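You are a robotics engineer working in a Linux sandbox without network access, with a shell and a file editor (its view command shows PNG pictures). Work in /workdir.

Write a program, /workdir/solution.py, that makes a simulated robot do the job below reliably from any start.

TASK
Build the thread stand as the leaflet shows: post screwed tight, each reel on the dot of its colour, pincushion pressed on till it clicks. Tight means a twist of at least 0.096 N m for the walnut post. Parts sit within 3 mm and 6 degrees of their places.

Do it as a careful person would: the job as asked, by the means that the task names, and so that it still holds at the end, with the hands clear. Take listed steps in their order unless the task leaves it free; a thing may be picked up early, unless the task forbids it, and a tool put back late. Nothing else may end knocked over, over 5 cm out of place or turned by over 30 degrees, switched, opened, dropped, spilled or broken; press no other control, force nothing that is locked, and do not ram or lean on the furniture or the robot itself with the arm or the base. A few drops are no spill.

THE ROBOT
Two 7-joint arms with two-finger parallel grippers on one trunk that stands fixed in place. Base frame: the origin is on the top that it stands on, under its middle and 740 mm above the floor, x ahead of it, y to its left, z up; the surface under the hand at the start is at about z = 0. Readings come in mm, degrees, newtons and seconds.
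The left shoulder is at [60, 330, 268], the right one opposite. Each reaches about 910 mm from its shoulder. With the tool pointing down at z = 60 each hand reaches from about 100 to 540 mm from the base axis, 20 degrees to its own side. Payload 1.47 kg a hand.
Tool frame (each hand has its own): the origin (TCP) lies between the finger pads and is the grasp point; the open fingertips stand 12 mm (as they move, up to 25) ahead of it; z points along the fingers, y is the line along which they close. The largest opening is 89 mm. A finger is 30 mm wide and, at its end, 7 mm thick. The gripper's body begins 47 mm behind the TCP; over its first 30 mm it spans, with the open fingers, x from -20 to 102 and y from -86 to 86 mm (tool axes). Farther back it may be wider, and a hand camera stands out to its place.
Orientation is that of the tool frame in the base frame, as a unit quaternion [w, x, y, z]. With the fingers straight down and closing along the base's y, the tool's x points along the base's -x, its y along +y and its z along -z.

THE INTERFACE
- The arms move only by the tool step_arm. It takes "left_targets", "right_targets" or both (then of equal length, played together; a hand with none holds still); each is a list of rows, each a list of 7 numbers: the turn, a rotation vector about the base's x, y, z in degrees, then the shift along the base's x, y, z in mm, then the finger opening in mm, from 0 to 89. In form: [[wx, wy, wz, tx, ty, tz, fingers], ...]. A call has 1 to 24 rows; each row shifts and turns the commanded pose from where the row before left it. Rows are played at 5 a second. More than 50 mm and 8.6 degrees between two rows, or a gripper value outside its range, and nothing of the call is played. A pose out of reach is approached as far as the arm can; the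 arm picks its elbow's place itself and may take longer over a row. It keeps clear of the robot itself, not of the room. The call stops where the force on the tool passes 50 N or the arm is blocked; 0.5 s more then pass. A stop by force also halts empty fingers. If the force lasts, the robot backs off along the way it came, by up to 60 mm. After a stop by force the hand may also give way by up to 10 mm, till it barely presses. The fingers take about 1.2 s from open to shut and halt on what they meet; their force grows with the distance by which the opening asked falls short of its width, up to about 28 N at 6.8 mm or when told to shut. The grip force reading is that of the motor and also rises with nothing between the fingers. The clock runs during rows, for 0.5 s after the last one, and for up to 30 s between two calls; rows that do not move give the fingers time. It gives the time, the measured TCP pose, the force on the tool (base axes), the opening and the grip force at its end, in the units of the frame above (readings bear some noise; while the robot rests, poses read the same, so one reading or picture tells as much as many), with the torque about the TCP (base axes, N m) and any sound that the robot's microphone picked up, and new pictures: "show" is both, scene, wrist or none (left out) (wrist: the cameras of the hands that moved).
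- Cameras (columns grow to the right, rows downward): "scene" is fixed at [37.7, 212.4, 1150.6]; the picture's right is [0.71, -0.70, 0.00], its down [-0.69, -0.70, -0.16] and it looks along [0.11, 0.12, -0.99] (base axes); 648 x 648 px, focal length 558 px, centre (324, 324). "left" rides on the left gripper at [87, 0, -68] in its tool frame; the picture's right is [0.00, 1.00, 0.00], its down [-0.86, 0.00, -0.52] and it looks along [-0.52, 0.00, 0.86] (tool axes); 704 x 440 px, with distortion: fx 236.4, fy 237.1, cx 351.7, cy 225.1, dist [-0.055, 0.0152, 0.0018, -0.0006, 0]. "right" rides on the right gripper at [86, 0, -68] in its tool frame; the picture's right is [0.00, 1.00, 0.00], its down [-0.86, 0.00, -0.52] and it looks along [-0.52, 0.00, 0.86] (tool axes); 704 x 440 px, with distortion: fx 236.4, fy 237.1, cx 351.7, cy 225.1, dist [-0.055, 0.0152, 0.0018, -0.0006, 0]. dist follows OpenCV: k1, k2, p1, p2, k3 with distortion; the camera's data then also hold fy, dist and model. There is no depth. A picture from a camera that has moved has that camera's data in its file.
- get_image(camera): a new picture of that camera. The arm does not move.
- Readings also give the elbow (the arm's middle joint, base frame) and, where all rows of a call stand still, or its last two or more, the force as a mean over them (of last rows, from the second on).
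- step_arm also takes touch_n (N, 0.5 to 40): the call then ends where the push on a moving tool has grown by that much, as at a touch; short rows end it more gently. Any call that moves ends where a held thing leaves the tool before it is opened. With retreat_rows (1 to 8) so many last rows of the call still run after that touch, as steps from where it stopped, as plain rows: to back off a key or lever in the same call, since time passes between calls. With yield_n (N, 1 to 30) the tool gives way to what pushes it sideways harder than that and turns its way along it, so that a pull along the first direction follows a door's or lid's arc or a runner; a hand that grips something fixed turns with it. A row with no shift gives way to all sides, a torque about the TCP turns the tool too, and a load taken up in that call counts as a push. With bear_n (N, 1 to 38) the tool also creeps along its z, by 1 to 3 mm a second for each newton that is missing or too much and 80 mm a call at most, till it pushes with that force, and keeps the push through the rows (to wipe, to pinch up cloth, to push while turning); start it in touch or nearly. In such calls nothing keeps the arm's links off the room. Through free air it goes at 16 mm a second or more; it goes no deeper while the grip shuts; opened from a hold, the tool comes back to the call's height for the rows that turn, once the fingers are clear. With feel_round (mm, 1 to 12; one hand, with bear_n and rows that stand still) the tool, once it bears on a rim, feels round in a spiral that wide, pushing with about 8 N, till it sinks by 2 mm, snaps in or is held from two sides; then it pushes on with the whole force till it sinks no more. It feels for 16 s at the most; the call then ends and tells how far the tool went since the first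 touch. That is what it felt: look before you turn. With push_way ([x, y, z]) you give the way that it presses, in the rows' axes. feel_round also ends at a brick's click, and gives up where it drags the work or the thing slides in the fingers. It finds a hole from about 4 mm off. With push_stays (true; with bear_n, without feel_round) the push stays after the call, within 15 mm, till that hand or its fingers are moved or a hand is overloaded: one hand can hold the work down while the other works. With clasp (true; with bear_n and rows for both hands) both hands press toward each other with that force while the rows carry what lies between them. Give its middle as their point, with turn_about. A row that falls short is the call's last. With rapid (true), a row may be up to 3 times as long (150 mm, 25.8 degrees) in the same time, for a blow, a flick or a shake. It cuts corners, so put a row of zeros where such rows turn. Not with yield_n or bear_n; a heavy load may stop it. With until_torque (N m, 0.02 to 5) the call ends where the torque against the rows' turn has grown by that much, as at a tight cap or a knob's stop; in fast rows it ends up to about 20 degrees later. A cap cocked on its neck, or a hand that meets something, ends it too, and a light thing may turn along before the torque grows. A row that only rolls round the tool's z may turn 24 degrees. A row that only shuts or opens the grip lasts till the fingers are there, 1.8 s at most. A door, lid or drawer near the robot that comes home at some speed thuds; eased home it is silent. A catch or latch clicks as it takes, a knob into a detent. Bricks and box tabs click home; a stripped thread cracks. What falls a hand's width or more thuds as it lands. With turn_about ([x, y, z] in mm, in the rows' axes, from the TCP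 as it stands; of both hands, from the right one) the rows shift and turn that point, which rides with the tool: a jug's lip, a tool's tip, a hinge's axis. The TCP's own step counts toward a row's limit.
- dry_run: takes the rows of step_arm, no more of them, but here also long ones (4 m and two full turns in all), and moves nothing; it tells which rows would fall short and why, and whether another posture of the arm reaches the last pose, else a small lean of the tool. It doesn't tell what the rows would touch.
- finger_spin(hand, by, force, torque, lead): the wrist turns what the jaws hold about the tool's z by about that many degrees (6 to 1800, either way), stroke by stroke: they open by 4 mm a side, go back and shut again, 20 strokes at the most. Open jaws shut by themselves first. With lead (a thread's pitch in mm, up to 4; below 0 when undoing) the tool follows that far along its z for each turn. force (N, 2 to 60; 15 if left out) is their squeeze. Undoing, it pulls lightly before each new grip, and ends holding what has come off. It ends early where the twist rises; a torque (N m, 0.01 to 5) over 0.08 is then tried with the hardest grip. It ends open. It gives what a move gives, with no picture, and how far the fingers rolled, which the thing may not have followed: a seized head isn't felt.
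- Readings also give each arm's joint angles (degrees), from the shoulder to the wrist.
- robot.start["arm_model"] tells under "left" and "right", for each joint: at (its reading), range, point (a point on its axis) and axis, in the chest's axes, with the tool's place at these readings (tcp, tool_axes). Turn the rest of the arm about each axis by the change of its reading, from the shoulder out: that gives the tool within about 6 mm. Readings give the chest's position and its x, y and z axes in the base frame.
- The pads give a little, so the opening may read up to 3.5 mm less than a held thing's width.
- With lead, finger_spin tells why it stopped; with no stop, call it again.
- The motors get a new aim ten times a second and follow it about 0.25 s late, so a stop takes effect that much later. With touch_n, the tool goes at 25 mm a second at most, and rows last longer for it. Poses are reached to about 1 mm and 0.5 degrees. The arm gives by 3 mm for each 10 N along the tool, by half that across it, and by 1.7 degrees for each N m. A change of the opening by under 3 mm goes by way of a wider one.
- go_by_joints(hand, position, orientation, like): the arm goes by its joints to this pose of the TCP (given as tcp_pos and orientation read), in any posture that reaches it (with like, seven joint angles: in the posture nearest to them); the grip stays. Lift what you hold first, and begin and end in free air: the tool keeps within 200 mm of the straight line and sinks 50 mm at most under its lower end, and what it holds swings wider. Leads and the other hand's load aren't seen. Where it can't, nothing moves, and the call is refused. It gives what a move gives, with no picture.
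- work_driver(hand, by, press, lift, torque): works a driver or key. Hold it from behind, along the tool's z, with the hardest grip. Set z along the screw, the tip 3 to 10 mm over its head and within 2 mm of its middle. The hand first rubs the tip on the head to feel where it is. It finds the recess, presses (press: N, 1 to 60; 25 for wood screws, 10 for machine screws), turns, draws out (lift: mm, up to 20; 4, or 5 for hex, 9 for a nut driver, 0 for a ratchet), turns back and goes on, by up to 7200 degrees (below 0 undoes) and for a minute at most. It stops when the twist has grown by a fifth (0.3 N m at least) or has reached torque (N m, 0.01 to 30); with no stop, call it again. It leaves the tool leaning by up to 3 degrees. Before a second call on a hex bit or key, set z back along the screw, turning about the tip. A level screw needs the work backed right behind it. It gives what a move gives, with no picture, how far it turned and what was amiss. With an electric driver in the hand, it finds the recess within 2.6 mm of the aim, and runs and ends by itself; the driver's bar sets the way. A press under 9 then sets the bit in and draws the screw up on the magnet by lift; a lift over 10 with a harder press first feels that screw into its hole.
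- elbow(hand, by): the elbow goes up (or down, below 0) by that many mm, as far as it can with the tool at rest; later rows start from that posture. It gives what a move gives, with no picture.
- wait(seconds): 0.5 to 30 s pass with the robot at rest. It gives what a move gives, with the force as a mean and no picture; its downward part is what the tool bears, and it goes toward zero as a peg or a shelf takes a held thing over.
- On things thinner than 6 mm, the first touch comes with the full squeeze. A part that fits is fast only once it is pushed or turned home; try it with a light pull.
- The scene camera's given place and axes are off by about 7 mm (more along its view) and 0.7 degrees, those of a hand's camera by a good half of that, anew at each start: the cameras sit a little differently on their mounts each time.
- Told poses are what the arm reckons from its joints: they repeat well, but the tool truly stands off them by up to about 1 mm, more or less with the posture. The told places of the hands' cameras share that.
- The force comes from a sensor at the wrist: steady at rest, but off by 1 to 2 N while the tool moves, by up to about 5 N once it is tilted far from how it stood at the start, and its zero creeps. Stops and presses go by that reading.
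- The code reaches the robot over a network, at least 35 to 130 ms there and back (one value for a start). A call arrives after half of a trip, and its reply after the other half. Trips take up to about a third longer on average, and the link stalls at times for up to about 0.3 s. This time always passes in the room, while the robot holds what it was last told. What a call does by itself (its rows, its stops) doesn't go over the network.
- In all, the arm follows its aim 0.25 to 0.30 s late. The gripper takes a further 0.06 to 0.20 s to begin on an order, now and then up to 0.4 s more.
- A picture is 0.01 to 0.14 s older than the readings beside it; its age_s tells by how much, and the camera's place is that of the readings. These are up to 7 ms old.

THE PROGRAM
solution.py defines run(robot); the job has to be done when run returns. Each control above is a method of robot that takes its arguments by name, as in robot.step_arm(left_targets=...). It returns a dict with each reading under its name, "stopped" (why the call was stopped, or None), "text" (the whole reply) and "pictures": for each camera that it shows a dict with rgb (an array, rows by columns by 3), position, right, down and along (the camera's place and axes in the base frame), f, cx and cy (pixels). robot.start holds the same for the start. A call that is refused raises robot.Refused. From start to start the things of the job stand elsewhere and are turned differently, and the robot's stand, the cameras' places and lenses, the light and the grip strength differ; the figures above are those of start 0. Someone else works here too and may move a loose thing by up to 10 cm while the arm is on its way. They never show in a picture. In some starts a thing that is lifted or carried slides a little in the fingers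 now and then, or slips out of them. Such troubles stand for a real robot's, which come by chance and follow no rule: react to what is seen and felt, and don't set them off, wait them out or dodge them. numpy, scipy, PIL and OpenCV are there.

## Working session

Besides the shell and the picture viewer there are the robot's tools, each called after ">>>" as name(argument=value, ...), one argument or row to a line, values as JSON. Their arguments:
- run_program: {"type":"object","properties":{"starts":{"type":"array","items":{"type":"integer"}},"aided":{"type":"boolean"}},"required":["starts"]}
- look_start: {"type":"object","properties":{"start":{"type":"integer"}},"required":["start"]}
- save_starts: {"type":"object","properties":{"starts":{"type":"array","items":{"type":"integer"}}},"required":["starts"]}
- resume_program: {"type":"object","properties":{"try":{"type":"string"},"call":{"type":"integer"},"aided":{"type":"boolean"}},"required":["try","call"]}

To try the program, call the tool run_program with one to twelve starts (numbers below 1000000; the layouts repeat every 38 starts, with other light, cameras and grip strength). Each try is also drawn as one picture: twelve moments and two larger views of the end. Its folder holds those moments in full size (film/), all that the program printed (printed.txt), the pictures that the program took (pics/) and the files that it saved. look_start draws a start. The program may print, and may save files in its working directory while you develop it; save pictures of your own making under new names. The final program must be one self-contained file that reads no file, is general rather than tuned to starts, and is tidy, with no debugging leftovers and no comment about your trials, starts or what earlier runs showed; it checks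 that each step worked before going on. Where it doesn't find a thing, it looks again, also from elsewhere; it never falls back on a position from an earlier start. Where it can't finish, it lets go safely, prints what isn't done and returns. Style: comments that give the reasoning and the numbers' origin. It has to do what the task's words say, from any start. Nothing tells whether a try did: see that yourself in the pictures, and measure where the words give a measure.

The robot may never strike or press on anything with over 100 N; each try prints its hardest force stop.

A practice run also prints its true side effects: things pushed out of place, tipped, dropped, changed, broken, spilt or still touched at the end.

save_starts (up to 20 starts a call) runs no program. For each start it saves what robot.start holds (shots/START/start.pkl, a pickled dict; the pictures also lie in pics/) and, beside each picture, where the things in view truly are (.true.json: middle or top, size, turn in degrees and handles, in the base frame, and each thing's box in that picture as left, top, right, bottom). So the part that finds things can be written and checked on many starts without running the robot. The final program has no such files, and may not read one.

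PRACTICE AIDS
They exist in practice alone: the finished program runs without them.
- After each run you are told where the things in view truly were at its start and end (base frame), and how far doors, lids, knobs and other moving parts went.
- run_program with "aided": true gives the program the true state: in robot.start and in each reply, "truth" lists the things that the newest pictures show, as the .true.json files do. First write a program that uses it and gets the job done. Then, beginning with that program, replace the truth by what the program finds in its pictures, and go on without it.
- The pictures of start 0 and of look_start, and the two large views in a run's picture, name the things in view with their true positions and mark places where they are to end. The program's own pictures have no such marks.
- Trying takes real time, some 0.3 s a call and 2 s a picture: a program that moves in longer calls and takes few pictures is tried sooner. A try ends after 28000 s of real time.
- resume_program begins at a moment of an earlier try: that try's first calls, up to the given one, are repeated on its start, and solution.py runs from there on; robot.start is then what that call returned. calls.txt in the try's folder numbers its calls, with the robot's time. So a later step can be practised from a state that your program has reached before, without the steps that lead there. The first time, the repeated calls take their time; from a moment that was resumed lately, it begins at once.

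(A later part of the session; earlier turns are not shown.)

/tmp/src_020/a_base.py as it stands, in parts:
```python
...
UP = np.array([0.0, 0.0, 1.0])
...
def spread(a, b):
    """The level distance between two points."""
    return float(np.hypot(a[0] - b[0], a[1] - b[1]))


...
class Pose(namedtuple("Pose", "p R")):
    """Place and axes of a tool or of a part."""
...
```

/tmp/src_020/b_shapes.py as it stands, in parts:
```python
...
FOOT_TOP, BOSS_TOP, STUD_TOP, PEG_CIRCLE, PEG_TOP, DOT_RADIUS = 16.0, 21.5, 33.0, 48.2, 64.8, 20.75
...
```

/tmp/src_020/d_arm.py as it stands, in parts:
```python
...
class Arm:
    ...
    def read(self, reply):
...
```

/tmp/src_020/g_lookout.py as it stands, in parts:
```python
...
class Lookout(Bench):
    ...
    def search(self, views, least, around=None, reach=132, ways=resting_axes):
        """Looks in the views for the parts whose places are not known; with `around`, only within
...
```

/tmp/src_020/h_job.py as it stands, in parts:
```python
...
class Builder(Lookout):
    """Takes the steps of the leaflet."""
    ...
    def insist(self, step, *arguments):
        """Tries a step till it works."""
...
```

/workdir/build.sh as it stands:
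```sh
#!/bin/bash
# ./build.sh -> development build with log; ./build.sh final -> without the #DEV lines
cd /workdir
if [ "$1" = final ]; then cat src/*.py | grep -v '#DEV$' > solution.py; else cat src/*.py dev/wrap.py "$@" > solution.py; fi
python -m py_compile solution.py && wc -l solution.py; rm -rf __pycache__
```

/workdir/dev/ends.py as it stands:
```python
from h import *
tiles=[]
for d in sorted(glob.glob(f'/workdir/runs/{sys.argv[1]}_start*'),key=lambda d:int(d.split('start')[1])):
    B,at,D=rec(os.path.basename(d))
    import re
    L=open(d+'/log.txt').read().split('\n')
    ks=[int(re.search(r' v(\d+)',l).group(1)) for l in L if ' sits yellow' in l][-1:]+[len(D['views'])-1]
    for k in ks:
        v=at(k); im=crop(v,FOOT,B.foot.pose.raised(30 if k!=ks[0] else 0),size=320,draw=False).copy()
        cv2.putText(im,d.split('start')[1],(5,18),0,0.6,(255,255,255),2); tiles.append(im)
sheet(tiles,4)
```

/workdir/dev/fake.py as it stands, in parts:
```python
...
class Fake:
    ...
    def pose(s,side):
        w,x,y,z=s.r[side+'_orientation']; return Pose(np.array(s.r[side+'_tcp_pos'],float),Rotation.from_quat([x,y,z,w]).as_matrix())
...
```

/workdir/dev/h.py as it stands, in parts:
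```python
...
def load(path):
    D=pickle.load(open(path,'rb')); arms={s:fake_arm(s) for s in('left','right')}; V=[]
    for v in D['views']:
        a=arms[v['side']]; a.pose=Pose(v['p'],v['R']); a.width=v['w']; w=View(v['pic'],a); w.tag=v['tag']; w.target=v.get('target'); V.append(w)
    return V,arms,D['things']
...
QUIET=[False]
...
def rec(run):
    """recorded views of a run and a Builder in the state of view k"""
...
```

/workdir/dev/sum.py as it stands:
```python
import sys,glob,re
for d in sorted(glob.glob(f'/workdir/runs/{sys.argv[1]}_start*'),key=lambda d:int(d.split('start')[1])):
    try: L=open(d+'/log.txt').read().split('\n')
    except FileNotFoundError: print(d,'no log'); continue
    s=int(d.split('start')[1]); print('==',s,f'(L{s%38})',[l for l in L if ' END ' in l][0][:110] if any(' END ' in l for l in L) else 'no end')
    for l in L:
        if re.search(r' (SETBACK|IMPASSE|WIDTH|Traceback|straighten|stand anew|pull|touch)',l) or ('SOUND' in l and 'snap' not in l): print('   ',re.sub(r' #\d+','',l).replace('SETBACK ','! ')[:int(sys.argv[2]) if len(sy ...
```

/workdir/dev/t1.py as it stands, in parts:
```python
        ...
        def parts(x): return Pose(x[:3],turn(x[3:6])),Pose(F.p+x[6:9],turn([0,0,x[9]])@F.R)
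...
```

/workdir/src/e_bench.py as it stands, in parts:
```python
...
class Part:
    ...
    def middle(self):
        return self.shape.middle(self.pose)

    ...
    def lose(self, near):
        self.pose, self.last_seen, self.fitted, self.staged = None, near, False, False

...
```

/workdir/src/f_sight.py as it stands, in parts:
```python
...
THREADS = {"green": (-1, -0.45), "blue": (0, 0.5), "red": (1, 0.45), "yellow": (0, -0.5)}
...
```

```bash
cd /workdir; cat > dev/upt.py <<'E'
from h import *
import re,sys
QUIET[0]=True
runs=sorted(os.path.basename(os.path.dirname(f)) for f in glob.glob('/workdir/runs/0[12]*/rec.pkl') if f.split('/')[-2]>='015')
for run in runs[int(sys.argv[1])::2]:
    log=open(f'/workdir/runs/{run}/log.txt').read()
    m=re.search(r'v(\d+) found',log)
    if not m or '018' in run: continue
    n=int(m.group(1))
    B,at,D=rec(run)
    V=[at(k,False) for k in range(n+1)]
    at(n+1)
    th=[p for p in B.parts if p.kind=='thimble']
    old=[p.middle.round() if p.pose else None for p in th]
    for p in th: p.pose=None
    B.search(V,{'thimble':0.3})
    same=all(p.pose and any(o is not None and spread(o,p.middle)<4 for o in old) for p in th)
    print(run,'same' if same else f'DIFF {old}',[(float(a),tuple(int(x) for x in b[:2]),c) for a,b,c in B.dbg[:6]],flush=True)
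E
cd dev; (python upt.py 0 > /tmp/u0.txt 2>&1 & python upt.py 1 > /tmp/u1.txt 2>&1; wait); cat /tmp/u0.txt /tmp/u1.txt | sort | cut -c1-250
```

```text
Still running in the background as job /tmp/bash_jobs.1000/85477987581b (pid 25986).
```

```bash
cat /tmp/u0.txt /tmp/u1.txt | sort | cut -c1-250; ps aux | grep upt | head
```

```text
015_start1 same [(0.61, (208, 673), 0), (0.51, (135, 614), 0), (0.35, (-35, -84), 98), (0.31, (744, 631), 98)]
015_start33 same [(0.67, (57, 584), 0), (0.6, (57, 585), 0), (0.52, (315, 496), 0), (0.31, (-39, -86), 98)]
015_start36 same [(0.6, (273, -336), 0), (0.6, (273, -336), 0), (0.58, (274, -335), 0), (0.55, (175, -38), 0), (0.37, (979, -124), 98), (0.32, (902, -151), 140)]
015_start49 same [(0.58, (201, 609), 98), (0.58, (201, 609), 98), (0.53, (1, 557), 0), (0.53, (1, 557), 0), (0.32, (698, 677), 98), (0.31, (694, 679), 98)]
015_start5 same [(0.69, (291, -109), 0), (0.69, (291, -109), 0), (0.65, (236, 25), 0)]
015_start54 same [(0.65, (11, 701), 0), (0.63, (147, 604), 98), (0.54, (146, 604), 98), (0.31, (742, -308), 98), (0.31, (740, -307), 98), (0.31, (278, -91), 140)]
016_start102 same [(0.69, (40, 663), 0), (0.66, (16, 610), 0), (0.6, (15, 609), 0), (0.3, (740, 708), 98), (0.3, (471, 851), 98)]
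016_start105 same [(0.62, (274, 575), 0), (0.62, (176, 540), 0), (0.58, (176, 539), 0), (0.58, (176, 539), 0), (0.58, (274, 575), 0), (0.3, (740, -310), 98)]
016_start113 same [(0.71, (378, 432), 0), (0.68, (280, 630), 0), (0.68, (280, 630), 0), (0.37, (-48, -87), 98), (0.31, (739, -310), 98), (0.31, (740, -310), 98)]
016_start78 same [(0.54, (2, -202), 0), (0.51, (61, -202), 0), (0.51, (61, -202), 0), (0.51, (61, -202), 0)]
016_start91 same [(0.77, (420, 1), 0), (0.73, (187, -49), 0), (0.6, (187, -49), 0)]
016_start97 same [(0.6, (187, 647), 0), (0.6, (187, 647), 0), (0.48, (391, 635), 0), (0.33, (-34, -84), 98)]
017_start121 same [(0.73, (308, 353), 0), (0.62, (118, 603), 0), (0.54, (118, 604), 0)]
017_start122 same [(0.64, (220, 319), 0), (0.6, (334, 388), 0), (0.36, (-62, -494), 98), (0.31, (693, 677), 98)]
017_start123 same [(0.67, (338, 435), 0), (0.62, (338, 435), 0), (0.56, (314, 613), 0), (0.56, (314, 613), 0)]
agent    26018  0.0  0.0   4320  2656 ?        S    11:48   0:00 grep upt
```

```bash
cat /tmp/u0.txt /tmp/u1.txt | sort | cut -c1-250 | tail -16
```

```text
017_start123 same [(0.67, (338, 435), 0), (0.62, (338, 435), 0), (0.56, (314, 613), 0), (0.56, (314, 613), 0)]
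017_start124 same [(0.59, (282, 308), 0), (0.59, (298, 363), 0), (0.31, (-138, -340), 98), (0.3, (696, 677), 98)]
017_start139 same [(0.64, (148, 122), 0), (0.62, (138, 249), 0), (0.56, (139, 245), 98), (0.55, (148, 121), 0)]
017_start144 same [(0.61, (129, 638), 0), (0.61, (129, 638), 0), (0.59, (375, 464), 0), (0.45, (375, 464), 0), (0.35, (-63, -96), 98)]
019_start156 same [(0.67, (160, 86), 0), (0.67, (160, 86), 0), (0.61, (94, -188), 0), (0.61, (95, -187), 0), (0.35, (771, -186), 140)]
019_start168 same [(0.61, (11, 702), 0), (0.59, (147, 604), 98), (0.49, (146, 605), 98), (0.35, (-37, -82), 98), (0.32, (739, 717), 98), (0.32, (738, 714), 98)]
019_start174 same [(0.73, (239, 4), 0), (0.72, (339, -32), 0), (0.71, (239, 5), 0), (0.42, (-153, 1), 98), (0.31, (-145, 370), 98)]
019_start180 same [(0.58, (15, 585), 0), (0.54, (19, 543), 98), (0.49, (18, 546), 0), (0.32, (-41, -86), 98)]
019_start184 same [(0.67, (254, 356), 0), (0.5, (103, 528), 98), (0.5, (104, 528), 98), (0.38, (-64, -494), 98)]
019_start195 same [(0.7, (290, -110), 0), (0.7, (291, -110), 0), (0.53, (234, 28), 0), (0.36, (149, 77), 140), (0.36, (687, 172), 140)]
020_start203 same [(0.7, (233, 362), 0), (0.69, (287, 363), 0)]
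020_start204 same [(0.64, (107, 186), 0), (0.61, (107, 186), 0), (0.6, (158, 184), 0), (0.53, (107, 187), 0), (0.49, (159, 184), 0), (0.37, (23, -851), 98)]
020_start207 same [(0.7, (226, 294), 0), (0.6, (181, 500), 0), (0.56, (180, 500), 0), (0.56, (180, 500), 0), (0.45, (180, 499), 0)]
020_start209 same [(0.56, (269, 334), 0), (0.51, (64, 640), 0), (0.39, (-68, -496), 98), (0.33, (690, 679), 98), (0.33, (135, 249), 140)]
020_start225 same [(0.64, (132, -29), 0), (0.57, (66, -212), 0), (0.52, (130, -29), 0), (0.33, (227, -111), 140)]
020_start226 same [(0.65, (176, -37), 0), (0.65, (176, -37), 0), (0.63, (274, -333), 0), (0.63, (274, -333), 0)]
```

```bash
cd /workdir; grep -l "on pin" runs/01[5-9]*/log.txt runs/02*/log.txt; cat > dev/upt2.py <<'E'
from h import *
import re,sys
QUIET[0]=True
jobs=[]
for f in sorted(glob.glob('/workdir/runs/0[12]*/rec.pkl')):
    run=f.split('/')[-2]
    if run<'015' or '018' in run: continue
    log=open(f'/workdir/runs/{run}/log.txt').read()
    jobs+=[(run,int(m.group(1)),m.group(2)) for m in re.finditer(r'v(\d+) on pin (\w+ \w+)',log)][:2]
for run,n,what in jobs[int(sys.argv[1])::2]:
    B,at,D=rec(run)
    V=[at(k) for k in range(n-4,n+1)]
    V=[v for v in V if v.arm is V[-1].arm]
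    at(min(n+1,len(D['views'])-1))
    th=[p for p in B.parts if p.kind=='thimble' and not p.fitted]
    old=[tuple(int(x) for x in p.middle[:2]) if p.pose else None for p in th]
    for p in th: p.pose=None; p.handled=True
    B.search(V,{'thimble':0.35},B.foot.pose.p,220)
    print(run,n,what,old,[(float(a),tuple(int(x) for x in b),c) for a,b,c in B.dbg[:6]],flush=True)
E
cd dev; (python upt2.py 0 > /tmp/u0.txt 2>&1 & python upt2.py 1 > /tmp/u1.txt 2>&1; wait); cat /tmp/u0.txt /tmp/u1.txt | sort | cut -c1-280
```

```text
runs/015_start5/log.txt
runs/015_start54/log.txt
runs/017_start122/log.txt
runs/019_start156/log.txt
runs/019_start174/log.txt
runs/019_start180/log.txt
runs/020_start204/log.txt
015_start5 78 thimble 0 [None] [(0.61, (313, -170, 8), 98)]
015_start5 83 thimble 0 [(312, -169)] [(0.6, (313, -169, 8), 98), (0.59, (313, -170, 8), 98), (0.39, (238, -202, 116), 140)]
015_start54 67 red reel [(10, 701), (147, 603)] []
017_start122 69 thimble 0 [(311, 316)] [(0.67, (312, 316, 9), 0)]
019_start156 32 post 0 [(160, 85), (94, -187)] []
019_start174 29 post 0 [(239, 4), (339, -31)] [(0.74, (341, -31, 11), 0), (0.7, (243, 5, 11), 0)]
019_start180 46 red reel [(13, 586), (19, 542)] [(0.4, (221, 429, 16), 98), (0.4, (221, 429, 16), 98)]
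020_start204 102 thimble 0 [(289, -41)] [(0.62, (290, -42, 8), 98)]
020_start204 89 thimble 0 [(274, -12)] [(0.81, (272, -18, 12), 140), (0.59, (263, -330, 8), 98)]
```

```bash
cd /workdir; cat dev/wrap.py; sed -n 530,545p runs/020_start204/calls.txt | cut -c1-200; cat src/d_arm.py
```

```text
# ---- development wrapper: log + recorded views
import pickle, time, traceback, re
_LOG = open("log.txt", "w", buffering=1); _REC = []; _ST = {"t": 0, "n": 0, "truth": {}}
def _f(x):
    if isinstance(x, np.ndarray): return "[" + " ".join(f"{v:.1f}" for v in x.ravel()) + "]"
    if isinstance(x, (float, np.floating)): return f"{x:.2f}"
    if isinstance(x, dict): return " ".join(f"{k}={_f(v)}" for k, v in x.items())
    return str(x).replace("\n", " | ")
def note(*a): print(f"{_ST['t']:.0f}s #{_ST['n']} v{len(_REC)-1}", *map(_f, a), file=_LOG)
def desc(a, t): return f"r{a.radius(t.p):.0f} th{a.bearing(t.p):.0f} roll{wrap(t.azimuth-a.bearing(t.p)):.0f} t{t.tilt:.0f}"
def tail(arm): return ' | '.join(l for l in arm.reply['text'].split('\n') if not re.match('left_|right_|chest|t:',l))[:330]
def sounds(arm): return {k: v for k, v in arm.reply.items() if "sound" in k}
class _Robot:
    def __init__(self, robot): self._r = robot; self.start = robot.start; self.Refused = robot.Refused
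    def __getattr__(self, name):
        def call(**k):
            _ST["n"] += 1
            r = getattr(self._r, name)(**k); _ST["t"] = r.get("t", _ST["t"]); _ST["last"] = r
            B = _ST.get("B")
            for a in B.arms if B and name not in ("dry_run", "get_image") else []:
                w = r[a.side + "_gripper_width"]
                if a.load and abs(w - a.width) > 1.2: note("WIDTH", a.load.name, a.width, w, np.array(r[a.side + "_tcp_pos"]), (r.get("stopped") or "")[:90])
            for l in r["text"].split("\n"):
                if "heard" in l: note("SOUND", l)
            if name == "dry_run" and "short" in r["text"]: note("dry", re.sub(r"(, \d+)+", "", r["text"])[:170])
            return r
        return call
_look = Lookout.look
def _rec(self, arm):
    v = _look(self, arm); r = _ST["last"]; pic = dict(r["pictures"][arm.side])
    pic["rgb"] = cv2.imencode(".png", pic["rgb"])[1]
    _REC.append(dict(side=arm.side, pic=pic, p=arm.pose.p, R=arm.pose.R, w=arm.width, lens=tuple(arm.lens), truth=r.get("truth"), t=_ST["t"], n=_ST["n"],
                     load=arm.load and self.parts.index(arm.load), grasp=arm.grasp and tuple(arm.grasp), joints=arm.joints,
                     parts=[(p.pose and tuple(p.pose), p.fitted) for p in self.parts]))
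    _ST["B"] = self
    return v
Lookout.look = _rec
_run = run
def run(robot):
    try: _run(_Robot(robot))
    except Exception: print(traceback.format_exc()[-700:]); note(traceback.format_exc())
    B = _ST.get("B"); note("END", B and [p.name for p in B.parts if not p.fitted], "cpu", time.process_time())
    pickle.dump(dict(views=_REC, chart=B and [q.astype(np.float32) for q in (B.top, B.bare, B.boards, B.clutter)], lens=B and [tuple(a.lens) for a in B.arms]), open("rec.pkl", "wb"))
530 782.3 s step_arm
531 783.6 s step_arm
532 784.6 s step_arm
533 786.1 s step_arm
534 786.3 s dry_run
535 786.5 s dry_run
536 791.1 s step_arm
537 792.4 s step_arm
538 793.2 s step_arm
539 793.3 s dry_run
540 798.5 s step_arm
541 798.5 s get_image
542 798.6 s dry_run
543 801.2 s step_arm
544 801.3 s get_image
545 801.4 s dry_run

# ---------------------------------------------------------------- the arms

# From arm_model: shoulder to elbow, elbow to wrist, and the wrist's offsets to the TCP.
UPPER_ARM, FOREARM, WRIST_ASIDE, WRIST_BEHIND = 297.7, 351.2, 76.0, 246.8
# The elbow's range keeps the wrist 134 to 649 mm from the shoulder; some is held in reserve.
WRIST_NEAREST, WRIST_FARTHEST = 142.0, 644.0
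ROLL_LIMIT = 158.0      # the last joint ends at 175 degrees, and the elbow's drift takes some
WIDE_OPEN = 88.0


class Arm:
    """One arm: its readings, the pose that it was told, and its ways of moving."""

    def __init__(self, robot, side):
        self.robot, self.side = robot, side
        model = robot.start["arm_model"][side]
        self.shoulder = np.add(robot.start["chest position"], model["point"][0])
        self.outward = np.sign(self.shoulder[1])    # the sense in which it swings to its own side
        self.sense = np.sign(model["axis"][0][2])   # whether its first joint counts up or down
        # The arms' columns with the plugs behind them, the foot of the mast, and the mast, which leans back.
        self.pillars = [Lathe([(radius, 0), (radius, height)], self.shoulder[:2] * [1, flip] - [behind, 0])
                        for flip in (1, -1) for radius, height, behind in ((64, 330, 0), (22, 60, 85))]
        self.pillars += [Lathe([(52, 0), (52, 130)]), Lathe([(48, 70), (48, 330)], (-55, 0))]
        self.trail = []                             # the way that it has travelled since it was last high up
        self.clicked = False                        # whether a click was heard as it moved
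        self.read(robot.start)
        self.told = self.pose
        self.lately = self.pose.p                   # where it was a moment before it last came to rest
        self.opening = min(WIDE_OPEN, self.width)
        self.lens = Pose(np.zeros(3), np.eye(3))    # the camera's true pose in its given one
        self.load = None                            # the part in the fingers
        self.grasp = None                           # and its pose in the tool's frame

    def read(self, reply):
        w, x, y, z = reply[self.side + "_orientation"]
        self.pose = Pose(np.array(reply[self.side + "_tcp_pos"], float),
                         Rotation.from_quat([x, y, z, w]).as_matrix())
        self.width = reply[self.side + "_gripper_width"]
        self.force = np.array(reply.get(self.side + "_mean force", reply[self.side + "_ft_force"]))  #DEV
        self.joints = np.array(reply[self.side + "_joint angles"])
        self.reply = reply  #DEV
        self.stopped = reply["stopped"] or ""
        self.clicked |= any("snap" in line or "click" in line for line in reply["text"].splitlines() if "heard" in line)

    def ask(self, control, **arguments):
        try:
            self.read(getattr(self.robot, control)(**arguments))
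        except self.robot.Refused as refusal:
            raise Setback(f"the robot refused {control}: {refusal}") from refusal

    def radius(self, p):
        return spread(p, self.shoulder)

    def bearing(self, p):
        return bearing(p - self.shoulder)

    def around(self, radius, angle, z):
        """The point at this distance and bearing from the arm's own axis."""
        return self.shoulder * [1, 1, 0] + radius * heading(angle) + z * UP

    def posture(self, pose):
        """Wrist, elbow and last joint's angle with the elbow up, as the arm holds it by itself."""
        flange = pose.p - WRIST_BEHIND * pose.axis
        aside = unit(np.cross(pose.axis, heading(self.bearing(flange) + 90)))
        wrist = flange - WRIST_ASIDE * aside
        span = np.linalg.norm(wrist - self.shoulder)
        line = (wrist - self.shoulder) / span
        along = (UPPER_ARM ** 2 - FOREARM ** 2 + span ** 2) / (2 * span)
        across = np.sqrt(max(UPPER_ARM ** 2 - along ** 2, 0))
        outer = np.cross(line, heading(self.bearing(flange) + 90))
        return wrist, self.shoulder + along * line + across * outer, bearing(aside @ pose.R)

    def strain(self, pose):
        """0 for an easy pose, up to 1 at the end of the arm's ranges, infinite beyond."""
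        wrist, _, roll = self.posture(pose)
        span = np.linalg.norm(wrist - self.shoulder)
        strain = max(0.0, (WRIST_NEAREST + 40 - span) / 40, (span - WRIST_FARTHEST + 30) / 30,
                     (abs(roll) - ROLL_LIMIT + 50) / 50)
        return strain if strain <= 1 else np.inf

    def arc(self, a, b):
        """Poses from a (left out) to b that swing round the arm's own axis, so that neither
        the first nor the last joint has to pass its end."""
        def polar(pose):
            angle = self.bearing(pose.p)
            return np.array([self.radius(pose.p), angle, pose.p[2],
                             wrap(pose.azimuth - angle), pose.tilt])

        def pose_at(share):
            radius, angle, z, roll, tilt = first + share * change
            askew = turn(rotvec(leans[1] @ leans[0].T) * share) @ leans[0]
            return Pose(self.around(radius, angle, z), tool_axes(angle + roll, tilt) @ askew)

        first, change = polar(a), polar(b) - polar(a)
        leans = [tool_axes(pose.azimuth, pose.tilt).T @ pose.R for pose in (a, b)]
        sweep = np.radians(change[1]) * max(self.radius(a.p), self.radius(b.p))
        turning = np.hypot(change[1] + change[3], change[4]) + np.linalg.norm(rotvec(leans[1] @ leans[0].T))
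        n = int(np.ceil(max(1, np.linalg.norm([change[0], sweep, change[2]]) / 46, turning / 7.8)))
        return [pose_at(k / n) for k in range(1, n + 1)]

    def rows(self, poses):
        return [[*map(float, rotvec(b.R @ a.R.T)), *map(float, b.p - a.p), float(self.opening)]
                for a, b in zip([self.told] + poses, poses)]

    def manages(self, poses):
        """Whether the robot itself sees no obstacle in its joints or its body on this way."""
        kept = np.unique(np.linspace(0, len(poses) - 1, 24).round().astype(int))
        rows = self.rows([poses[k] for k in kept])
        try:
            return "short" not in self.robot.dry_run(**{self.side + "_targets": rows})["text"]
        except self.robot.Refused:
            return False

    def play(self, poses, **options):
        """Runs through the poses; tells whether the last one was reached without a stop."""
        for k in range(0, len(poses), 24):
            part = poses[k:k + 24]
            self.ask("step_arm", **{self.side + "_targets": self.rows(part)}, **options)
            # Fingers take some rows' time to shut, so a part is lost that much before it is missed.
            reached = k + np.argmin([np.linalg.norm(pose.p - self.pose.p) for pose in part])
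            if len(poses) > 4:
                self.lately = poses[max(0, reached - 3)].p
            miss = self.pose.p - part[-1].p
            if self.stopped or np.linalg.norm(miss) > 4 or np.linalg.norm(rotvec(self.pose.R @ part[-1].R.T)) > 3:
                self.told = self.pose
                return False
            # The joints stick by some tenths of a millimetre, now this way and now that, so the
            # readings are only blended into what the arm is taken to have been told.
            self.told = Pose(part[-1].p + 0.3 * miss,
                             turn(0.3 * rotvec(self.pose.R @ part[-1].R.T)) @ part[-1].R)
        return True

    def line(self, goal, step=45.0, **options):
        return self.play(between(self.told, goal, step), **options)

    def set_fingers(self, opening):
        self.opening = opening
        told = self.told
        self.play([told])
        if not self.stopped:
            self.told = told

    def call(self, control, **arguments):
        """A control that moves the arm by itself and leaves it told to stay where it is."""
        self.ask(control, hand=self.side, **arguments)
        self.told = self.pose

    def drifted(self, by):
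        """The elbow drifts sideways as the tool rolls, and the wrist may flip over after a steep
        tilt; the arm's ranges are then no longer as reckoned."""
        aside = wrap(self.joints[0] * self.sense - self.bearing(self.posture(self.pose)[0]))
        return abs(aside) > by or abs(self.joints[4]) > 45 + by or self.joints[5] < 0

    def straighten(self, pose):
        """Goes to the pose in the plain posture, with the arm in one upright plane, if the robot finds a way."""
        angle = self.bearing(pose.p)
        plain = [self.sense * angle, -15, 0, 125, 0, 80, -self.sense * wrap(pose.azimuth - angle)]
        x, y, z, w = Rotation.from_matrix(pose.R).as_quat()
        try:
            self.call("go_by_joints", position=pose.p.tolist(), orientation=[w, x, y, z], like=[*map(float, plain)])
        except Setback:
            note("straighten refused")  #DEV
            return False
        return True
```

```bash
cd /workdir; cat > dev/restore.py <<'E'
"""prints a practice hook that restores the program's own knowledge at view k of a recorded run"""
import sys,pickle,zlib,base64,numpy as np,re
run,k=sys.argv[1],int(sys.argv[2]); lost=eval(sys.argv[3]) if len(sys.argv)>3 else None
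D=pickle.load(open(f'/workdir/runs/{run}/rec.pkl','rb')); v=D['views'][k]
sw=[int(x) for x in re.search(r'swings (\d+) (\d+)',open(f'/workdir/runs/{run}/log.txt').read()).groups()]
S=dict(chart=[np.asarray(q).round().astype(np.int16) for q in D['chart']],lens=D['lens'],parts=v['parts'],sw=sw,lost=lost)
print(f'''
import zlib, base64
def _build(self):
    S = pickle.loads(zlib.decompress(base64.b64decode({base64.b64encode(zlib.compress(pickle.dumps(S),9))!r})))
    self.top, self.bare, self.boards, self.clutter = [q.astype(float) for q in S["chart"]]
    for a, l, s in zip(self.arms, S["lens"], S["sw"]): a.lens = Pose(*l); self.swings[a] = s
    for p, (q, f) in zip(self.parts, S["parts"]):
        p.pose = q and Pose(*q); p.fitted = f
        if p.colour: p.tint = np.eye(4)[list(THREADS).index(p.colour)] * 0.2
    if self.post.fitted: self.post.place, self.post.pin = BOSS_TOP * UP, STUD_TOP - BOSS_TOP
    self.foot_found = self.foot.pose.p
    if S["lost"]:
        p = self.parts[S["lost"][0]]; p.lose(np.array(S["lost"][1], float)); p.handled = True
    for p in self.parts[1:]:
        if not p.fitted: self.insist(self.add, p)
Builder.build = _build
''')
E
python dev/restore.py 020_start204 85 "(8,[259,-100,200])" > /tmp/extra.py; wc -c /tmp/extra.py; ./build.sh /tmp/extra.py
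```

```text
303500 /tmp/extra.py
2164 solution.py
```

>>> resume_program(
  try="020_start204",
  call=538,
)

```text
start 204: the program ran to its end; ended at 1058 s after 162 calls; force stops 0; side effects: none; picture: runs/021_start204/film.png
truly, at the start (base frame, mm): iron stand foot middle [255.0, -198.0, 33.0], turned -91.0 degrees; cotton reel middle [339.0, -64.0, 21.0], turned -38.0 degrees; cotton reel middle [49.0, 189.0, 21.0], turned 56.0 degrees; cotton reel middle [216.0, 178.0, 29.0], turned 118.0 degrees; cotton reel middle [348.0, 187.0, 21.0], turned 112.0 degrees; round tier middle [231.0, -370.0, 21.0], turned -90.0 degrees; steel thimble middle [107.0, 187.0, 11.0], turned -93.0 degrees; steel thimble middle [158.0, 184.0, 11.0], turned 38.0 degrees; walnut post middle [201.0, -575.0, 64.0], turned -90.0 degrees; pincushion middle [89.0, -636.0, 22.0], turned -100.0 degrees; thread stand leaflet middle [605.0, -251.0, 133.0], turned -90.0 degrees; spool board middle [205.0, 80.0, 4.0], turned -90.0 degrees; tier board middle [231.0, -455.0, 10.0], turned -90.0 degrees
truly, at the end (base frame, mm): iron stand foot middle [255.0, -198.0, 33.0], turned -91.0 degrees; cotton reel middle [221.0, -164.0, 37.0], turned 71.0 degrees; cotton reel middle [220.0, -231.0, 37.0], turned -126.0 degrees; cotton reel middle [289.0, -232.0, 37.0], turned 58.0 degrees; cotton reel middle [289.0, -164.0, 37.0], turned 131.0 degrees; round tier middle [255.0, -198.0, 109.0], turned -91.0 degrees; steel thimble middle [254.0, -239.0, 114.0], turned 22.0 degrees; steel thimble middle [256.0, -156.0, 114.0], turned 75.0 degrees; walnut post middle [255.0, -198.0, 78.0], turned -82.0 degrees; pincushion middle [255.0, -198.0, 143.0], turned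 -100.0 degrees
the thimble does not lie as it seemed; trying again
the thimble is not held so that it can be put on; trying again
The thread stand is built.
```

```bash
cd /workdir; cut -c1-200 runs/021_start204/log.txt | head -80
```

```text
810s #15 v4 stand tier 0.69 [-0.1 -0.2 0.9] [-0.0 -0.2 -0.5]
810s #15 v4 on pin thimble 0.00 None
810s #15 v4 found thimble ? 0.79 [272.4 -18.2 11.8] 140.00 [0.0 0.0 0.0 0.0]
843s #31 v9 found thimble  0.76 [273.8 -18.8 11.9] 140.00 [0.0 0.0 0.0 0.0]
843s #32 v9 reach True r422 th51 roll69 t-28
843s #33 v9 reach True r370 th54 roll42 t28
843s #33 v9 plan thimble right False 16.00 2.41 r370 th54 roll42 t28
876s #36 v10 examine thimble 0.91 0.84 [273.0 -18.8 11.9] 140.00
876s #36 v10 SETBACK the thimble does not lie as it seemed
879s #38 v10 reach True r422 th51 roll69 t-28
879s #39 v10 reach True r368 th55 roll25 t28
879s #39 v10 plan thimble right False 16.00 2.67 r368 th55 roll25 t28
896s #42 v11 examine thimble 0.91 0.84 [272.2 -18.8 11.9] 140.00
898s #44 v12 examine thimble 0.86 0.75 [272.2 -19.6 11.9] 140.00
901s #46 v12 grip thimble 18.50 [0.2 -0.4 0.3]
904s #49 v12 reach True r422 th51 roll69 t-28
904s #49 v12 set down thimble r422 th51 roll69 t-28 [324.5 -0.5 30.6]
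907s #52 v13 grasp thimble 0.66 0.66 18.50 [0.6 -0.3 -1.0] [-0.0 -0.0 -0.0]
910s #54 v13 set [0.1 0.2 0.3] [0.3 -0.4 0.6] stopped in row 11 (right hand): the force on the tool change
936s #68 v13 reach True r505 th-69 roll19 t56
936s #69 v13 reach True r447 th-52 roll-8 t-28
936s #69 v13 plan thimble left True 16.00 3.39 r447 th-52 roll-8 t-28
938s #72 v14 examine thimble 0.70 0.63 [330.3 -8.3 10.6] 83.81
941s #74 v15 examine thimble 0.68 0.58 [330.3 -8.3 10.6] 83.81
944s #76 v15 grip thimble 18.10 [0.5 0.7 -0.3]
946s #79 v15 reach True r505 th-69 roll19 t56
946s #79 v15 mount thimble r505 th-69 roll19 t56
950s #82 v16 grasp thimble 0.66 0.85 18.10 [-0.4 -0.1 2.2] [0.0 -3.4 0.4]
950s #82 v16 stand tier 0.77 [0.4 1.4 -0.2] [-0.1 0.0 0.1]
952s #85 v17 grasp thimble 0.88 0.88 18.10 [0.2 0.0 0.5] [0.0 -0.0 -0.0]
952s #85 v17 stand tier 0.73 [-0.4 -0.0 -0.2] [-0.2 -0.1 -4.3]
952s #85 v17 SETBACK the thimble is not held so that it can be put on
956s #88 v17 reach True r452 th-53 roll-47 t59
956s #88 v17 set down thimble r452 th-53 roll-47 t59 [333.4 -30.2 27.2]
959s #91 v18 grasp thimble 0.85 0.85 18.10 [-0.2 0.6 0.3] [-0.0 -0.0 0.0]
963s #93 v18 set [0.2 -0.4 0.6] [0.9 0.9 0.8] stopped in row 11 (left hand): the force on the tool changed
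979s #101 v18 reach True r523 th-68 roll-52 t0
979s #102 v18 reach True r466 th-55 roll55 t0
979s #102 v18 plan thimble left True 16.00 0.93 r466 th-55 roll55 t0
983s #105 v19 examine thimble 0.78 0.71 [328.5 -49.8 9.6] 0.00
985s #107 v20 examine thimble 0.74 0.65 [328.7 -50.3 11.4] 0.00
988s #109 v20 grip thimble 18.90 [0.6 0.7 -0.3]
990s #112 v20 reach True r523 th-68 roll-12 t0
990s #112 v20 mount thimble r523 th-68 roll-12 t0
994s #115 v21 grasp thimble 0.78 0.78 18.90 [0.1 0.4 -0.2] [0.0 -0.0 -0.0]
994s #115 v21 stand tier 0.75 [-0.1 0.7 -0.7] [-0.1 0.1 4.1]
996s #118 v22 grasp thimble 0.83 0.83 18.90 [0.1 0.2 0.2] [0.0 -0.0 -0.0]
996s #118 v22 stand tier 0.76 [-0.1 0.2 -0.2] [-0.1 0.1 -0.0]
998s #120 v22 aim [0.3 -0.5 17.9] [-0.4 0.4 -0.3]
1002s #121 v22 slide thimble [0.2 -0.6 -0.3] [0.2 0.7 0.8] 18.90 stopped in row 12 (left hand): the force
1004s #124 v23 stand tier 0.75 [0.4 -1.5 -0.2] [-0.0 0.0 -0.0]
1004s #124 v23 sits thimble 0.64 [0.3 0.2 0.6] [-0.0 0.0 -0.0]
1018s #131 v23 reach True r236 th35 roll-35 t0
1018s #132 v23 reach True r307 th-85 roll85 t0
1018s #132 v23 plan pincushion right True 16.00 0.29 r307 th-85 roll85 t0
1022s #135 v24 examine pincushion 0.93 0.86 [88.5 -636.8 21.0] 0.00
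1024s #137 v25 examine pincushion 0.92 0.86 [89.3 -636.2 23.5] 0.00
1029s #139 v25 grip pincushion 45.10 [0.2 -0.4 0.5]
1031s #142 v25 reach True r236 th35 roll-35 t0
1031s #142 v25 mount pincushion r236 th35 roll-35 t0
1035s #145 v26 grasp pincushion 0.78 0.78 45.10 [0.9 0.2 -1.1] [0.0 0.0 -0.0]
1035s #145 v26 stand tier 0.60 [-0.0 -1.4 0.3] [-0.0 0.1 -0.0]
1038s #148 v27 grasp pincushion 0.76 0.76 45.10 [0.3 -0.3 0.3] [0.0 0.0 0.0]
1038s #148 v27 stand tier 0.65 [0.1 0.0 0.9] [-0.0 0.1 0.0]
1040s #150 v27 aim [-0.4 -0.1 15.4] [-0.1 -0.0 0.1]
1041s #151 v27 slide pincushion [-0.1 -0.4 13.4] [0.0 -0.6 0.9] 45.10 stopped in row 4 (right hand): the force
1043s #152 v27 slide pincushion [-0.1 0.7 12.1] [-0.8 -0.7 0.8] 45.10 stopped in row 5 (right hand): the force
1046s #153 v27 SOUND heard: snap
1046s #153 v27 feel [-1.3 0.4 0.8] [-1.4 -0.6 4.7] right joints allow a turn about the tool's z of: [140.0, -270.0] | the right tool went since the first touch: [-1.5, -0.4, -11.1] | heard: snap | sto
1047s #154 v27 slide pincushion [0.3 0.1 0.8] [-0.3 -0.4 0.9] 45.10 stopped in row 3 (right hand): the force
1050s #157 v28 stand tier 0.83 [0.2 0.1 0.5] [-0.1 0.1 -0.0]
1050s #157 v28 sits pincushion 0.85 [-2.3 0.1 -1.8] [-0.0 -0.0 4.7]
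1058s #162 v28 END [] cpu 90.02
```

```bash
cd /workdir; ./build.sh; cp solution.py /tmp/sol_022.py
```

```text
2147 solution.py
```

>>> run_program(
  starts=[248,251,252,255,259,262],
)

```text
start 248: the program ran to its end; ended at 736 s after 431 calls; force stops 0; side effects: none; picture: runs/022_start248/film.png
truly, at the start (base frame, mm): iron stand foot middle [265.0, 202.0, 33.0], turned -88.0 degrees; cotton reel middle [399.0, 541.0, 21.0], turned -36.0 degrees; cotton reel middle [314.0, 442.0, 21.0], turned 12.0 degrees; cotton reel middle [303.0, 584.0, 21.0], turned -13.0 degrees; cotton reel middle [290.0, 504.0, 21.0], turned -79.0 degrees; round tier middle [231.0, 30.0, 21.0], turned -90.0 degrees; steel thimble middle [285.0, 383.0, 11.0], turned 165.0 degrees; steel thimble middle [221.0, 731.0, 11.0], turned 99.0 degrees; walnut post middle [201.0, -175.0, 64.0], turned -90.0 degrees; pincushion middle [300.0, -269.0, 22.0], turned -54.0 degrees; tier board middle [231.0, -55.0, 10.0], turned -90.0 degrees; thread stand leaflet middle [620.0, 239.0, 133.0], turned -90.0 degrees; gingham napkin middle [559.0, -197.0, 20.0], its own corners [[465.0, -145.0, 1.0], [502.0, -243.0, 1.0], [565.0, -322.0, 1.0], [677.0, -142.0, 2.0]], 23% lying open; spool board middle [205.0, 480.0, 4.0], turned -90.0 degrees
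truly, at the end (base frame, mm): iron stand foot middle [265.0, 202.0, 33.0], turned -88.0 degrees; cotton reel middle [230.0, 234.0, 37.0], turned 56.0 degrees; cotton reel middle [231.0, 168.0, 37.0], turned -95.0 degrees; cotton reel middle [299.0, 170.0, 37.0], turned -84.0 degrees; cotton reel middle [297.0, 236.0, 37.0], turned -74.0 degrees; round tier middle [265.0, 202.0, 109.0], turned -89.0 degrees; steel thimble middle [266.0, 162.0, 114.0], turned 94.0 degrees; steel thimble middle [264.0, 243.0, 114.0], turned 1.0 degrees; walnut post middle [265.0, 202.0, 78.0], turned -86.0 degrees; pincushion middle [265.0, 202.0, 143.0], turned -54.0 degrees
The thread stand is built.

start 251: the program ran to its end; ended at 980 s after 574 calls; force stops 0; side effects: none; picture: runs/022_start251/film.png
truly, at the start (base frame, mm): iron stand foot middle [195.0, 150.0, 33.0], turned -90.0 degrees; cotton reel middle [269.0, 450.0, 21.0], turned -173.0 degrees; cotton reel middle [49.0, 506.0, 21.0], turned 34.0 degrees; cotton reel middle [263.0, 326.0, 21.0], turned -17.0 degrees; cotton reel middle [267.0, 265.0, 21.0], turned -171.0 degrees; round tier middle [181.0, -20.0, 21.0], turned -90.0 degrees; steel thimble middle [30.0, 558.0, 11.0], turned -115.0 degrees; steel thimble middle [223.0, 633.0, 11.0], turned 154.0 degrees; walnut post middle [151.0, -225.0, 64.0], turned -90.0 degrees; pincushion middle [229.0, -198.0, 30.0], turned 46.0 degrees; thread stand leaflet middle [567.0, 139.0, 133.0], turned -91.0 degrees; tier board middle [181.0, -105.0, 10.0], turned -90.0 degrees; spool board middle [155.0, 430.0, 4.0], turned -90.0 degrees; gingham napkin middle [509.0, -247.0, 20.0], its own corners [[415.0, -195.0, 1.0], [452.0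, -293.0, 1.0], [515.0, -372.0, 1.0], [627.0, -192.0, 2.0]], 23% lying open
truly, at the end (base frame, mm): iron stand foot middle [195.0, 150.0, 33.0], turned -90.0 degrees; cotton reel middle [162.0, 184.0, 37.0], turned 128.0 degrees; cotton reel middle [161.0, 117.0, 37.0], turned -152.0 degrees; cotton reel middle [229.0, 116.0, 37.0], turned -132.0 degrees; cotton reel middle [229.0, 184.0, 37.0], turned -160.0 degrees; round tier middle [195.0, 150.0, 109.0], turned -90.0 degrees; steel thimble middle [195.0, 191.0, 114.0], turned 89.0 degrees; steel thimble middle [195.0, 110.0, 114.0], turned 105.0 degrees; pincushion middle [195.0, 150.0, 143.0], turned 46.0 degrees
the red reel does not lie as it seemed; trying again
the red reel is not held so that it can be put on; trying again
The thread stand is built.

start 252: the program ran to its end; ended at 787 s after 541 calls; force stops 0; side effects: none; picture: runs/022_start252/film.png
truly, at the start (base frame, mm): iron stand foot middle [195.0, 150.0, 33.0], turned -90.0 degrees; cotton reel middle [265.0, 426.0, 21.0], turned 43.0 degrees; cotton reel middle [59.0, 525.0, 21.0], turned -140.0 degrees; cotton reel middle [335.0, 492.0, 21.0], turned -44.0 degrees; cotton reel middle [261.0, 302.0, 21.0], turned -73.0 degrees; round tier middle [181.0, -20.0, 21.0], turned -90.0 degrees; steel thimble middle [222.0, 503.0, 11.0], turned -36.0 degrees; steel thimble middle [383.0, 432.0, 11.0], turned -10.0 degrees; walnut post middle [151.0, -225.0, 64.0], turned -90.0 degrees; pincushion middle [223.0, -252.0, 30.0], turned 136.0 degrees; thread stand leaflet middle [571.0, 182.0, 133.0], turned -90.0 degrees; spool board middle [155.0, 430.0, 4.0], turned -90.0 degrees; tier board middle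 [181.0, -105.0, 10.0], turned -90.0 degrees
truly, at the end (base frame, mm): iron stand foot middle [195.0, 150.0, 33.0], turned -90.0 degrees; cotton reel middle [229.0, 117.0, 37.0], turned -114.0 degrees; cotton reel middle [229.0, 184.0, 37.0], turned -48.0 degrees; round tier middle [195.0, 150.0, 109.0], turned -89.0 degrees; steel thimble middle [195.0, 190.0, 114.0], turned 169.0 degrees; steel thimble middle [196.0, 109.0, 114.0], turned 106.0 degrees; pincushion middle [195.0, 150.0, 143.0], turned 150.0 degrees
the thimble is not where it was seen; trying again
The thread stand is built.

start 255: the program ran to its end; ended at 759 s after 457 calls; force stops 0; side effects: none; picture: runs/022_start255/film.png
truly, at the start (base frame, mm): iron stand foot middle [245.0, 200.0, 33.0], turned -90.0 degrees; cotton reel middle [232.0, 652.0, 29.0], turned -115.0 degrees; cotton reel middle [92.0, 543.0, 21.0], turned 180.0 degrees; cotton reel middle [104.0, 236.0, 21.0], turned 79.0 degrees; cotton reel middle [89.0, 651.0, 21.0], turned -45.0 degrees; round tier middle [231.0, 30.0, 21.0], turned -90.0 degrees; steel thimble middle [308.0, 347.0, 11.0], turned 122.0 degrees; steel thimble middle [436.0, 477.0, 11.0], turned -160.0 degrees; walnut post middle [201.0, -175.0, 64.0], turned -90.0 degrees; pincushion middle [317.0, -82.0, 22.0], turned 31.0 degrees; thread stand leaflet middle [617.0, 182.0, 133.0], turned -91.0 degrees; tier board middle [231.0, -55.0, 10.0], turned -90.0 degrees; gingham napkin middle [559.0, -197.0, 20.0], its own corners [[464.0, -145.0, 1.0], [502.0, -244.0, 1.0], [565.0, -322.0, 1.0], [677.0, -142.0, 2.0]], 23% lying open; spool board middle [205.0, 480.0, 4.0], turned -90.0 degrees
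truly, at the end (base frame, mm): iron stand foot middle [245.0, 200.0, 33.0], turned -90.0 degrees; cotton reel middle [211.0, 233.0, 37.0], turned -78.0 degrees; cotton reel middle [210.0, 167.0, 37.0], turned 20.0 degrees; cotton reel middle [278.0, 167.0, 37.0], turned 56.0 degrees; cotton reel middle [278.0, 233.0, 37.0], turned -25.0 degrees; round tier middle [245.0, 199.0, 109.0], turned -89.0 degrees; steel thimble middle [246.0, 159.0, 114.0], turned 13.0 degrees; steel thimble middle [244.0, 240.0, 114.0], turned -73.0 degrees; pincushion middle [245.0, 200.0, 143.0], turned 31.0 degrees
the left arm stopped on its way: stopped in row 9 (left hand): the held thing left the tool; the commanded pose is now the measured one; trying again
The thread stand is built.

start 259: the program ran to its end; ended at 779 s after 449 calls; force stops 0; side effects: none; picture: runs/022_start259/film.png
truly, at the start (base frame, mm): iron stand foot middle [203.0, 157.0, 33.0], turned -88.0 degrees; cotton reel middle [242.0, 443.0, 21.0], turned -164.0 degrees; cotton reel middle [80.0, 518.0, 21.0], turned -168.0 degrees; cotton reel middle [-7.0, 545.0, 21.0], turned -42.0 degrees; cotton reel middle [227.0, 335.0, 21.0], turned 77.0 degrees; round tier middle [181.0, -20.0, 21.0], turned -90.0 degrees; steel thimble middle [68.0, 579.0, 11.0], turned -138.0 degrees; steel thimble middle [312.0, 399.0, 11.0], turned 134.0 degrees; walnut post middle [151.0, -225.0, 64.0], turned -90.0 degrees; pincushion middle [240.0, -129.0, 30.0], turned -69.0 degrees; thread stand leaflet middle [559.0, 154.0, 133.0], turned -88.0 degrees; tier board middle [181.0, -105.0, 10.0], turned -90.0 degrees; gingham napkin middle [509.0, -247.0, 20.0], its own corners [[414.0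, -195.0, 1.0], [452.0, -293.0, 1.0], [515.0, -372.0, 1.0], [627.0, -192.0, 2.0]], 23% lying open; spool board middle [155.0, 430.0, 4.0], turned -90.0 degrees
truly, at the end (base frame, mm): iron stand foot middle [202.0, 157.0, 33.0], turned -88.0 degrees; cotton reel middle [167.0, 190.0, 37.0], turned -14.0 degrees; cotton reel middle [170.0, 123.0, 37.0], turned -34.0 degrees; cotton reel middle [237.0, 125.0, 37.0], turned -175.0 degrees; cotton reel middle [235.0, 192.0, 37.0], turned 125.0 degrees; round tier middle [202.0, 157.0, 109.0], turned -86.0 degrees; steel thimble middle [200.0, 198.0, 114.0], turned 113.0 degrees; steel thimble middle [205.0, 117.0, 114.0], turned 36.0 degrees; walnut post middle [202.0, 157.0, 78.0], turned -101.0 degrees; pincushion middle [202.0, 157.0, 143.0], turned -69.0 degrees
The thread stand is built.

start 262: the program ran to its end; ended at 927 s after 588 calls; force stops 0; side effects: none; picture: runs/022_start262/film.png
truly, at the start (base frame, mm): iron stand foot middle [200.0, 162.0, 33.0], turned -90.0 degrees; cotton reel middle [266.0, 313.0, 21.0], turned 136.0 degrees; cotton reel middle [262.0, 408.0, 21.0], turned -118.0 degrees; cotton reel middle [28.0, 186.0, 21.0], turned 10.0 degrees; cotton reel middle [320.0, 576.0, 21.0], turned -166.0 degrees; round tier middle [181.0, -20.0, 21.0], turned -90.0 degrees; steel thimble middle [38.0, 567.0, 11.0], turned -180.0 degrees; steel thimble middle [171.0, 489.0, 19.0], turned 48.0 degrees; walnut post middle [151.0, -225.0, 64.0], turned -90.0 degrees; pincushion middle [55.0, -142.0, 22.0], turned -74.0 degrees; thread stand leaflet middle [566.0, 134.0, 133.0], turned -92.0 degrees; tier board middle [181.0, -105.0, 10.0], turned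 -90.0 degrees; gingham napkin middle [509.0, -247.0, 20.0], its own corners [[414.0, -195.0, 1.0], [452.0, -293.0, 1.0], [515.0, -372.0, 1.0], [627.0, -192.0, 2.0]], 23% lying open
truly, at the end (base frame, mm): iron stand foot middle [200.0, 162.0, 33.0], turned -90.0 degrees; cotton reel middle [166.0, 197.0, 37.0], turned 11.0 degrees; cotton reel middle [167.0, 129.0, 37.0], turned 134.0 degrees; cotton reel middle [234.0, 129.0, 37.0], turned 136.0 degrees; cotton reel middle [234.0, 196.0, 37.0], turned -155.0 degrees; round tier middle [200.0, 162.0, 109.0], turned 91.0 degrees; steel thimble middle [200.0, 203.0, 114.0], turned 66.0 degrees; steel thimble middle [200.0, 121.0, 114.0], turned -85.0 degrees; walnut post middle [200.0, 162.0, 78.0], turned -114.0 degrees; pincushion middle [200.0, 162.0, 143.0], turned 46.0 degrees
the green reel is not held so that it can be put on; trying again
the right arm stopped on its way: stopped in row 1 (right hand): the held thing left the tool; the commanded pose is now the measured one; trying again
The thread stand is built.
```

```bash
cd /workdir; python dev/sum.py 022; cd dev; python ends.py 022
```

```text
== 248 (L20) 736s #431 v72 END [] cpu 206.14
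    573s v51 feel [0.8 3.4 -0.9] [-0.6 0.0 5.1] left joints allow a turn about the tool's z of: [160.0, -40.0] | the left tool went si
    719s v71 feel [-0.8 0.3 0.7] [-1.6 1.2 3.7] left joints allow a turn about the tool's z of: [270.0, -190.0] | the left tool went s
== 251 (L23) 980s #574 v99 END [] cpu 424.02
    447s v41 WIDTH red reel 31.60 6.80 [367.8 128.6 74.4] 
    449s v42 WIDTH red reel 6.80 0.00 [368.0 128.9 74.5] stopped in row 1 (left hand): the held thing left the tool; the commanded pos
    484s v43 ! the red reel does not lie as it seemed
    509s v45 ! the red reel is not held so that it can be put on
    962s v98 feel [-1.2 0.5 0.7] [-1.9 1.0 4.0] left joints allow a turn about the tool's z of: [290.0, -190.0] | the left tool went s
== 252 (L24) 787s #541 v81 END [] cpu 280.82
    675s v66 ! the thimble is not where it was seen
== 255 (L27) 759s #457 v79 END [] cpu 216.74
    436s v41 WIDTH red reel 31.60 0.00 [400.3 495.2 151.1] stopped in row 9 (left hand): the held thing left the tool; the commanded p
    436s v41 ! the left arm stopped on its way: stopped in row 9 (left hand): the held thing left the tool; the commanded pose is now 
    741s v78 feel [-1.1 0.3 0.7] [-2.1 1.7 3.2] left joints allow a turn about the tool's z of: [280.0, -160.0] | the left tool went s
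== 259 (L31) 779s #449 v72 END [] cpu 286.53
    202s v24 WIDTH post 22.80 9.90 [154.4 -222.6 134.9] 
    753s v71 feel [0.3 4.0 3.9] [-0.7 1.4 6.9] left joints allow a turn about the tool's z of: [290.0, -120.0] | the left tool went si
    758s v71 WIDTH pincushion 44.80 60.10 [205.1 161.5 167.5] 
    760s v71 WIDTH pincushion 60.10 45.20 [205.4 159.0 169.0] 
== 262 (L34) 927s #588 v82 END [] cpu 284.76
    385s v31 ! the green reel is not held so that it can be put on
    539s v44 WIDTH red reel 30.70 28.80 [266.9 313.4 89.4] 
    541s v44 WIDTH red reel 28.80 0.00 [267.3 312.4 89.4] stopped in row 1 (right hand): the held thing left the tool; the commanded p
    541s v44 ! the right arm stopped on its way: stopped in row 1 (right hand): the held thing left the tool; the commanded pose is no
```

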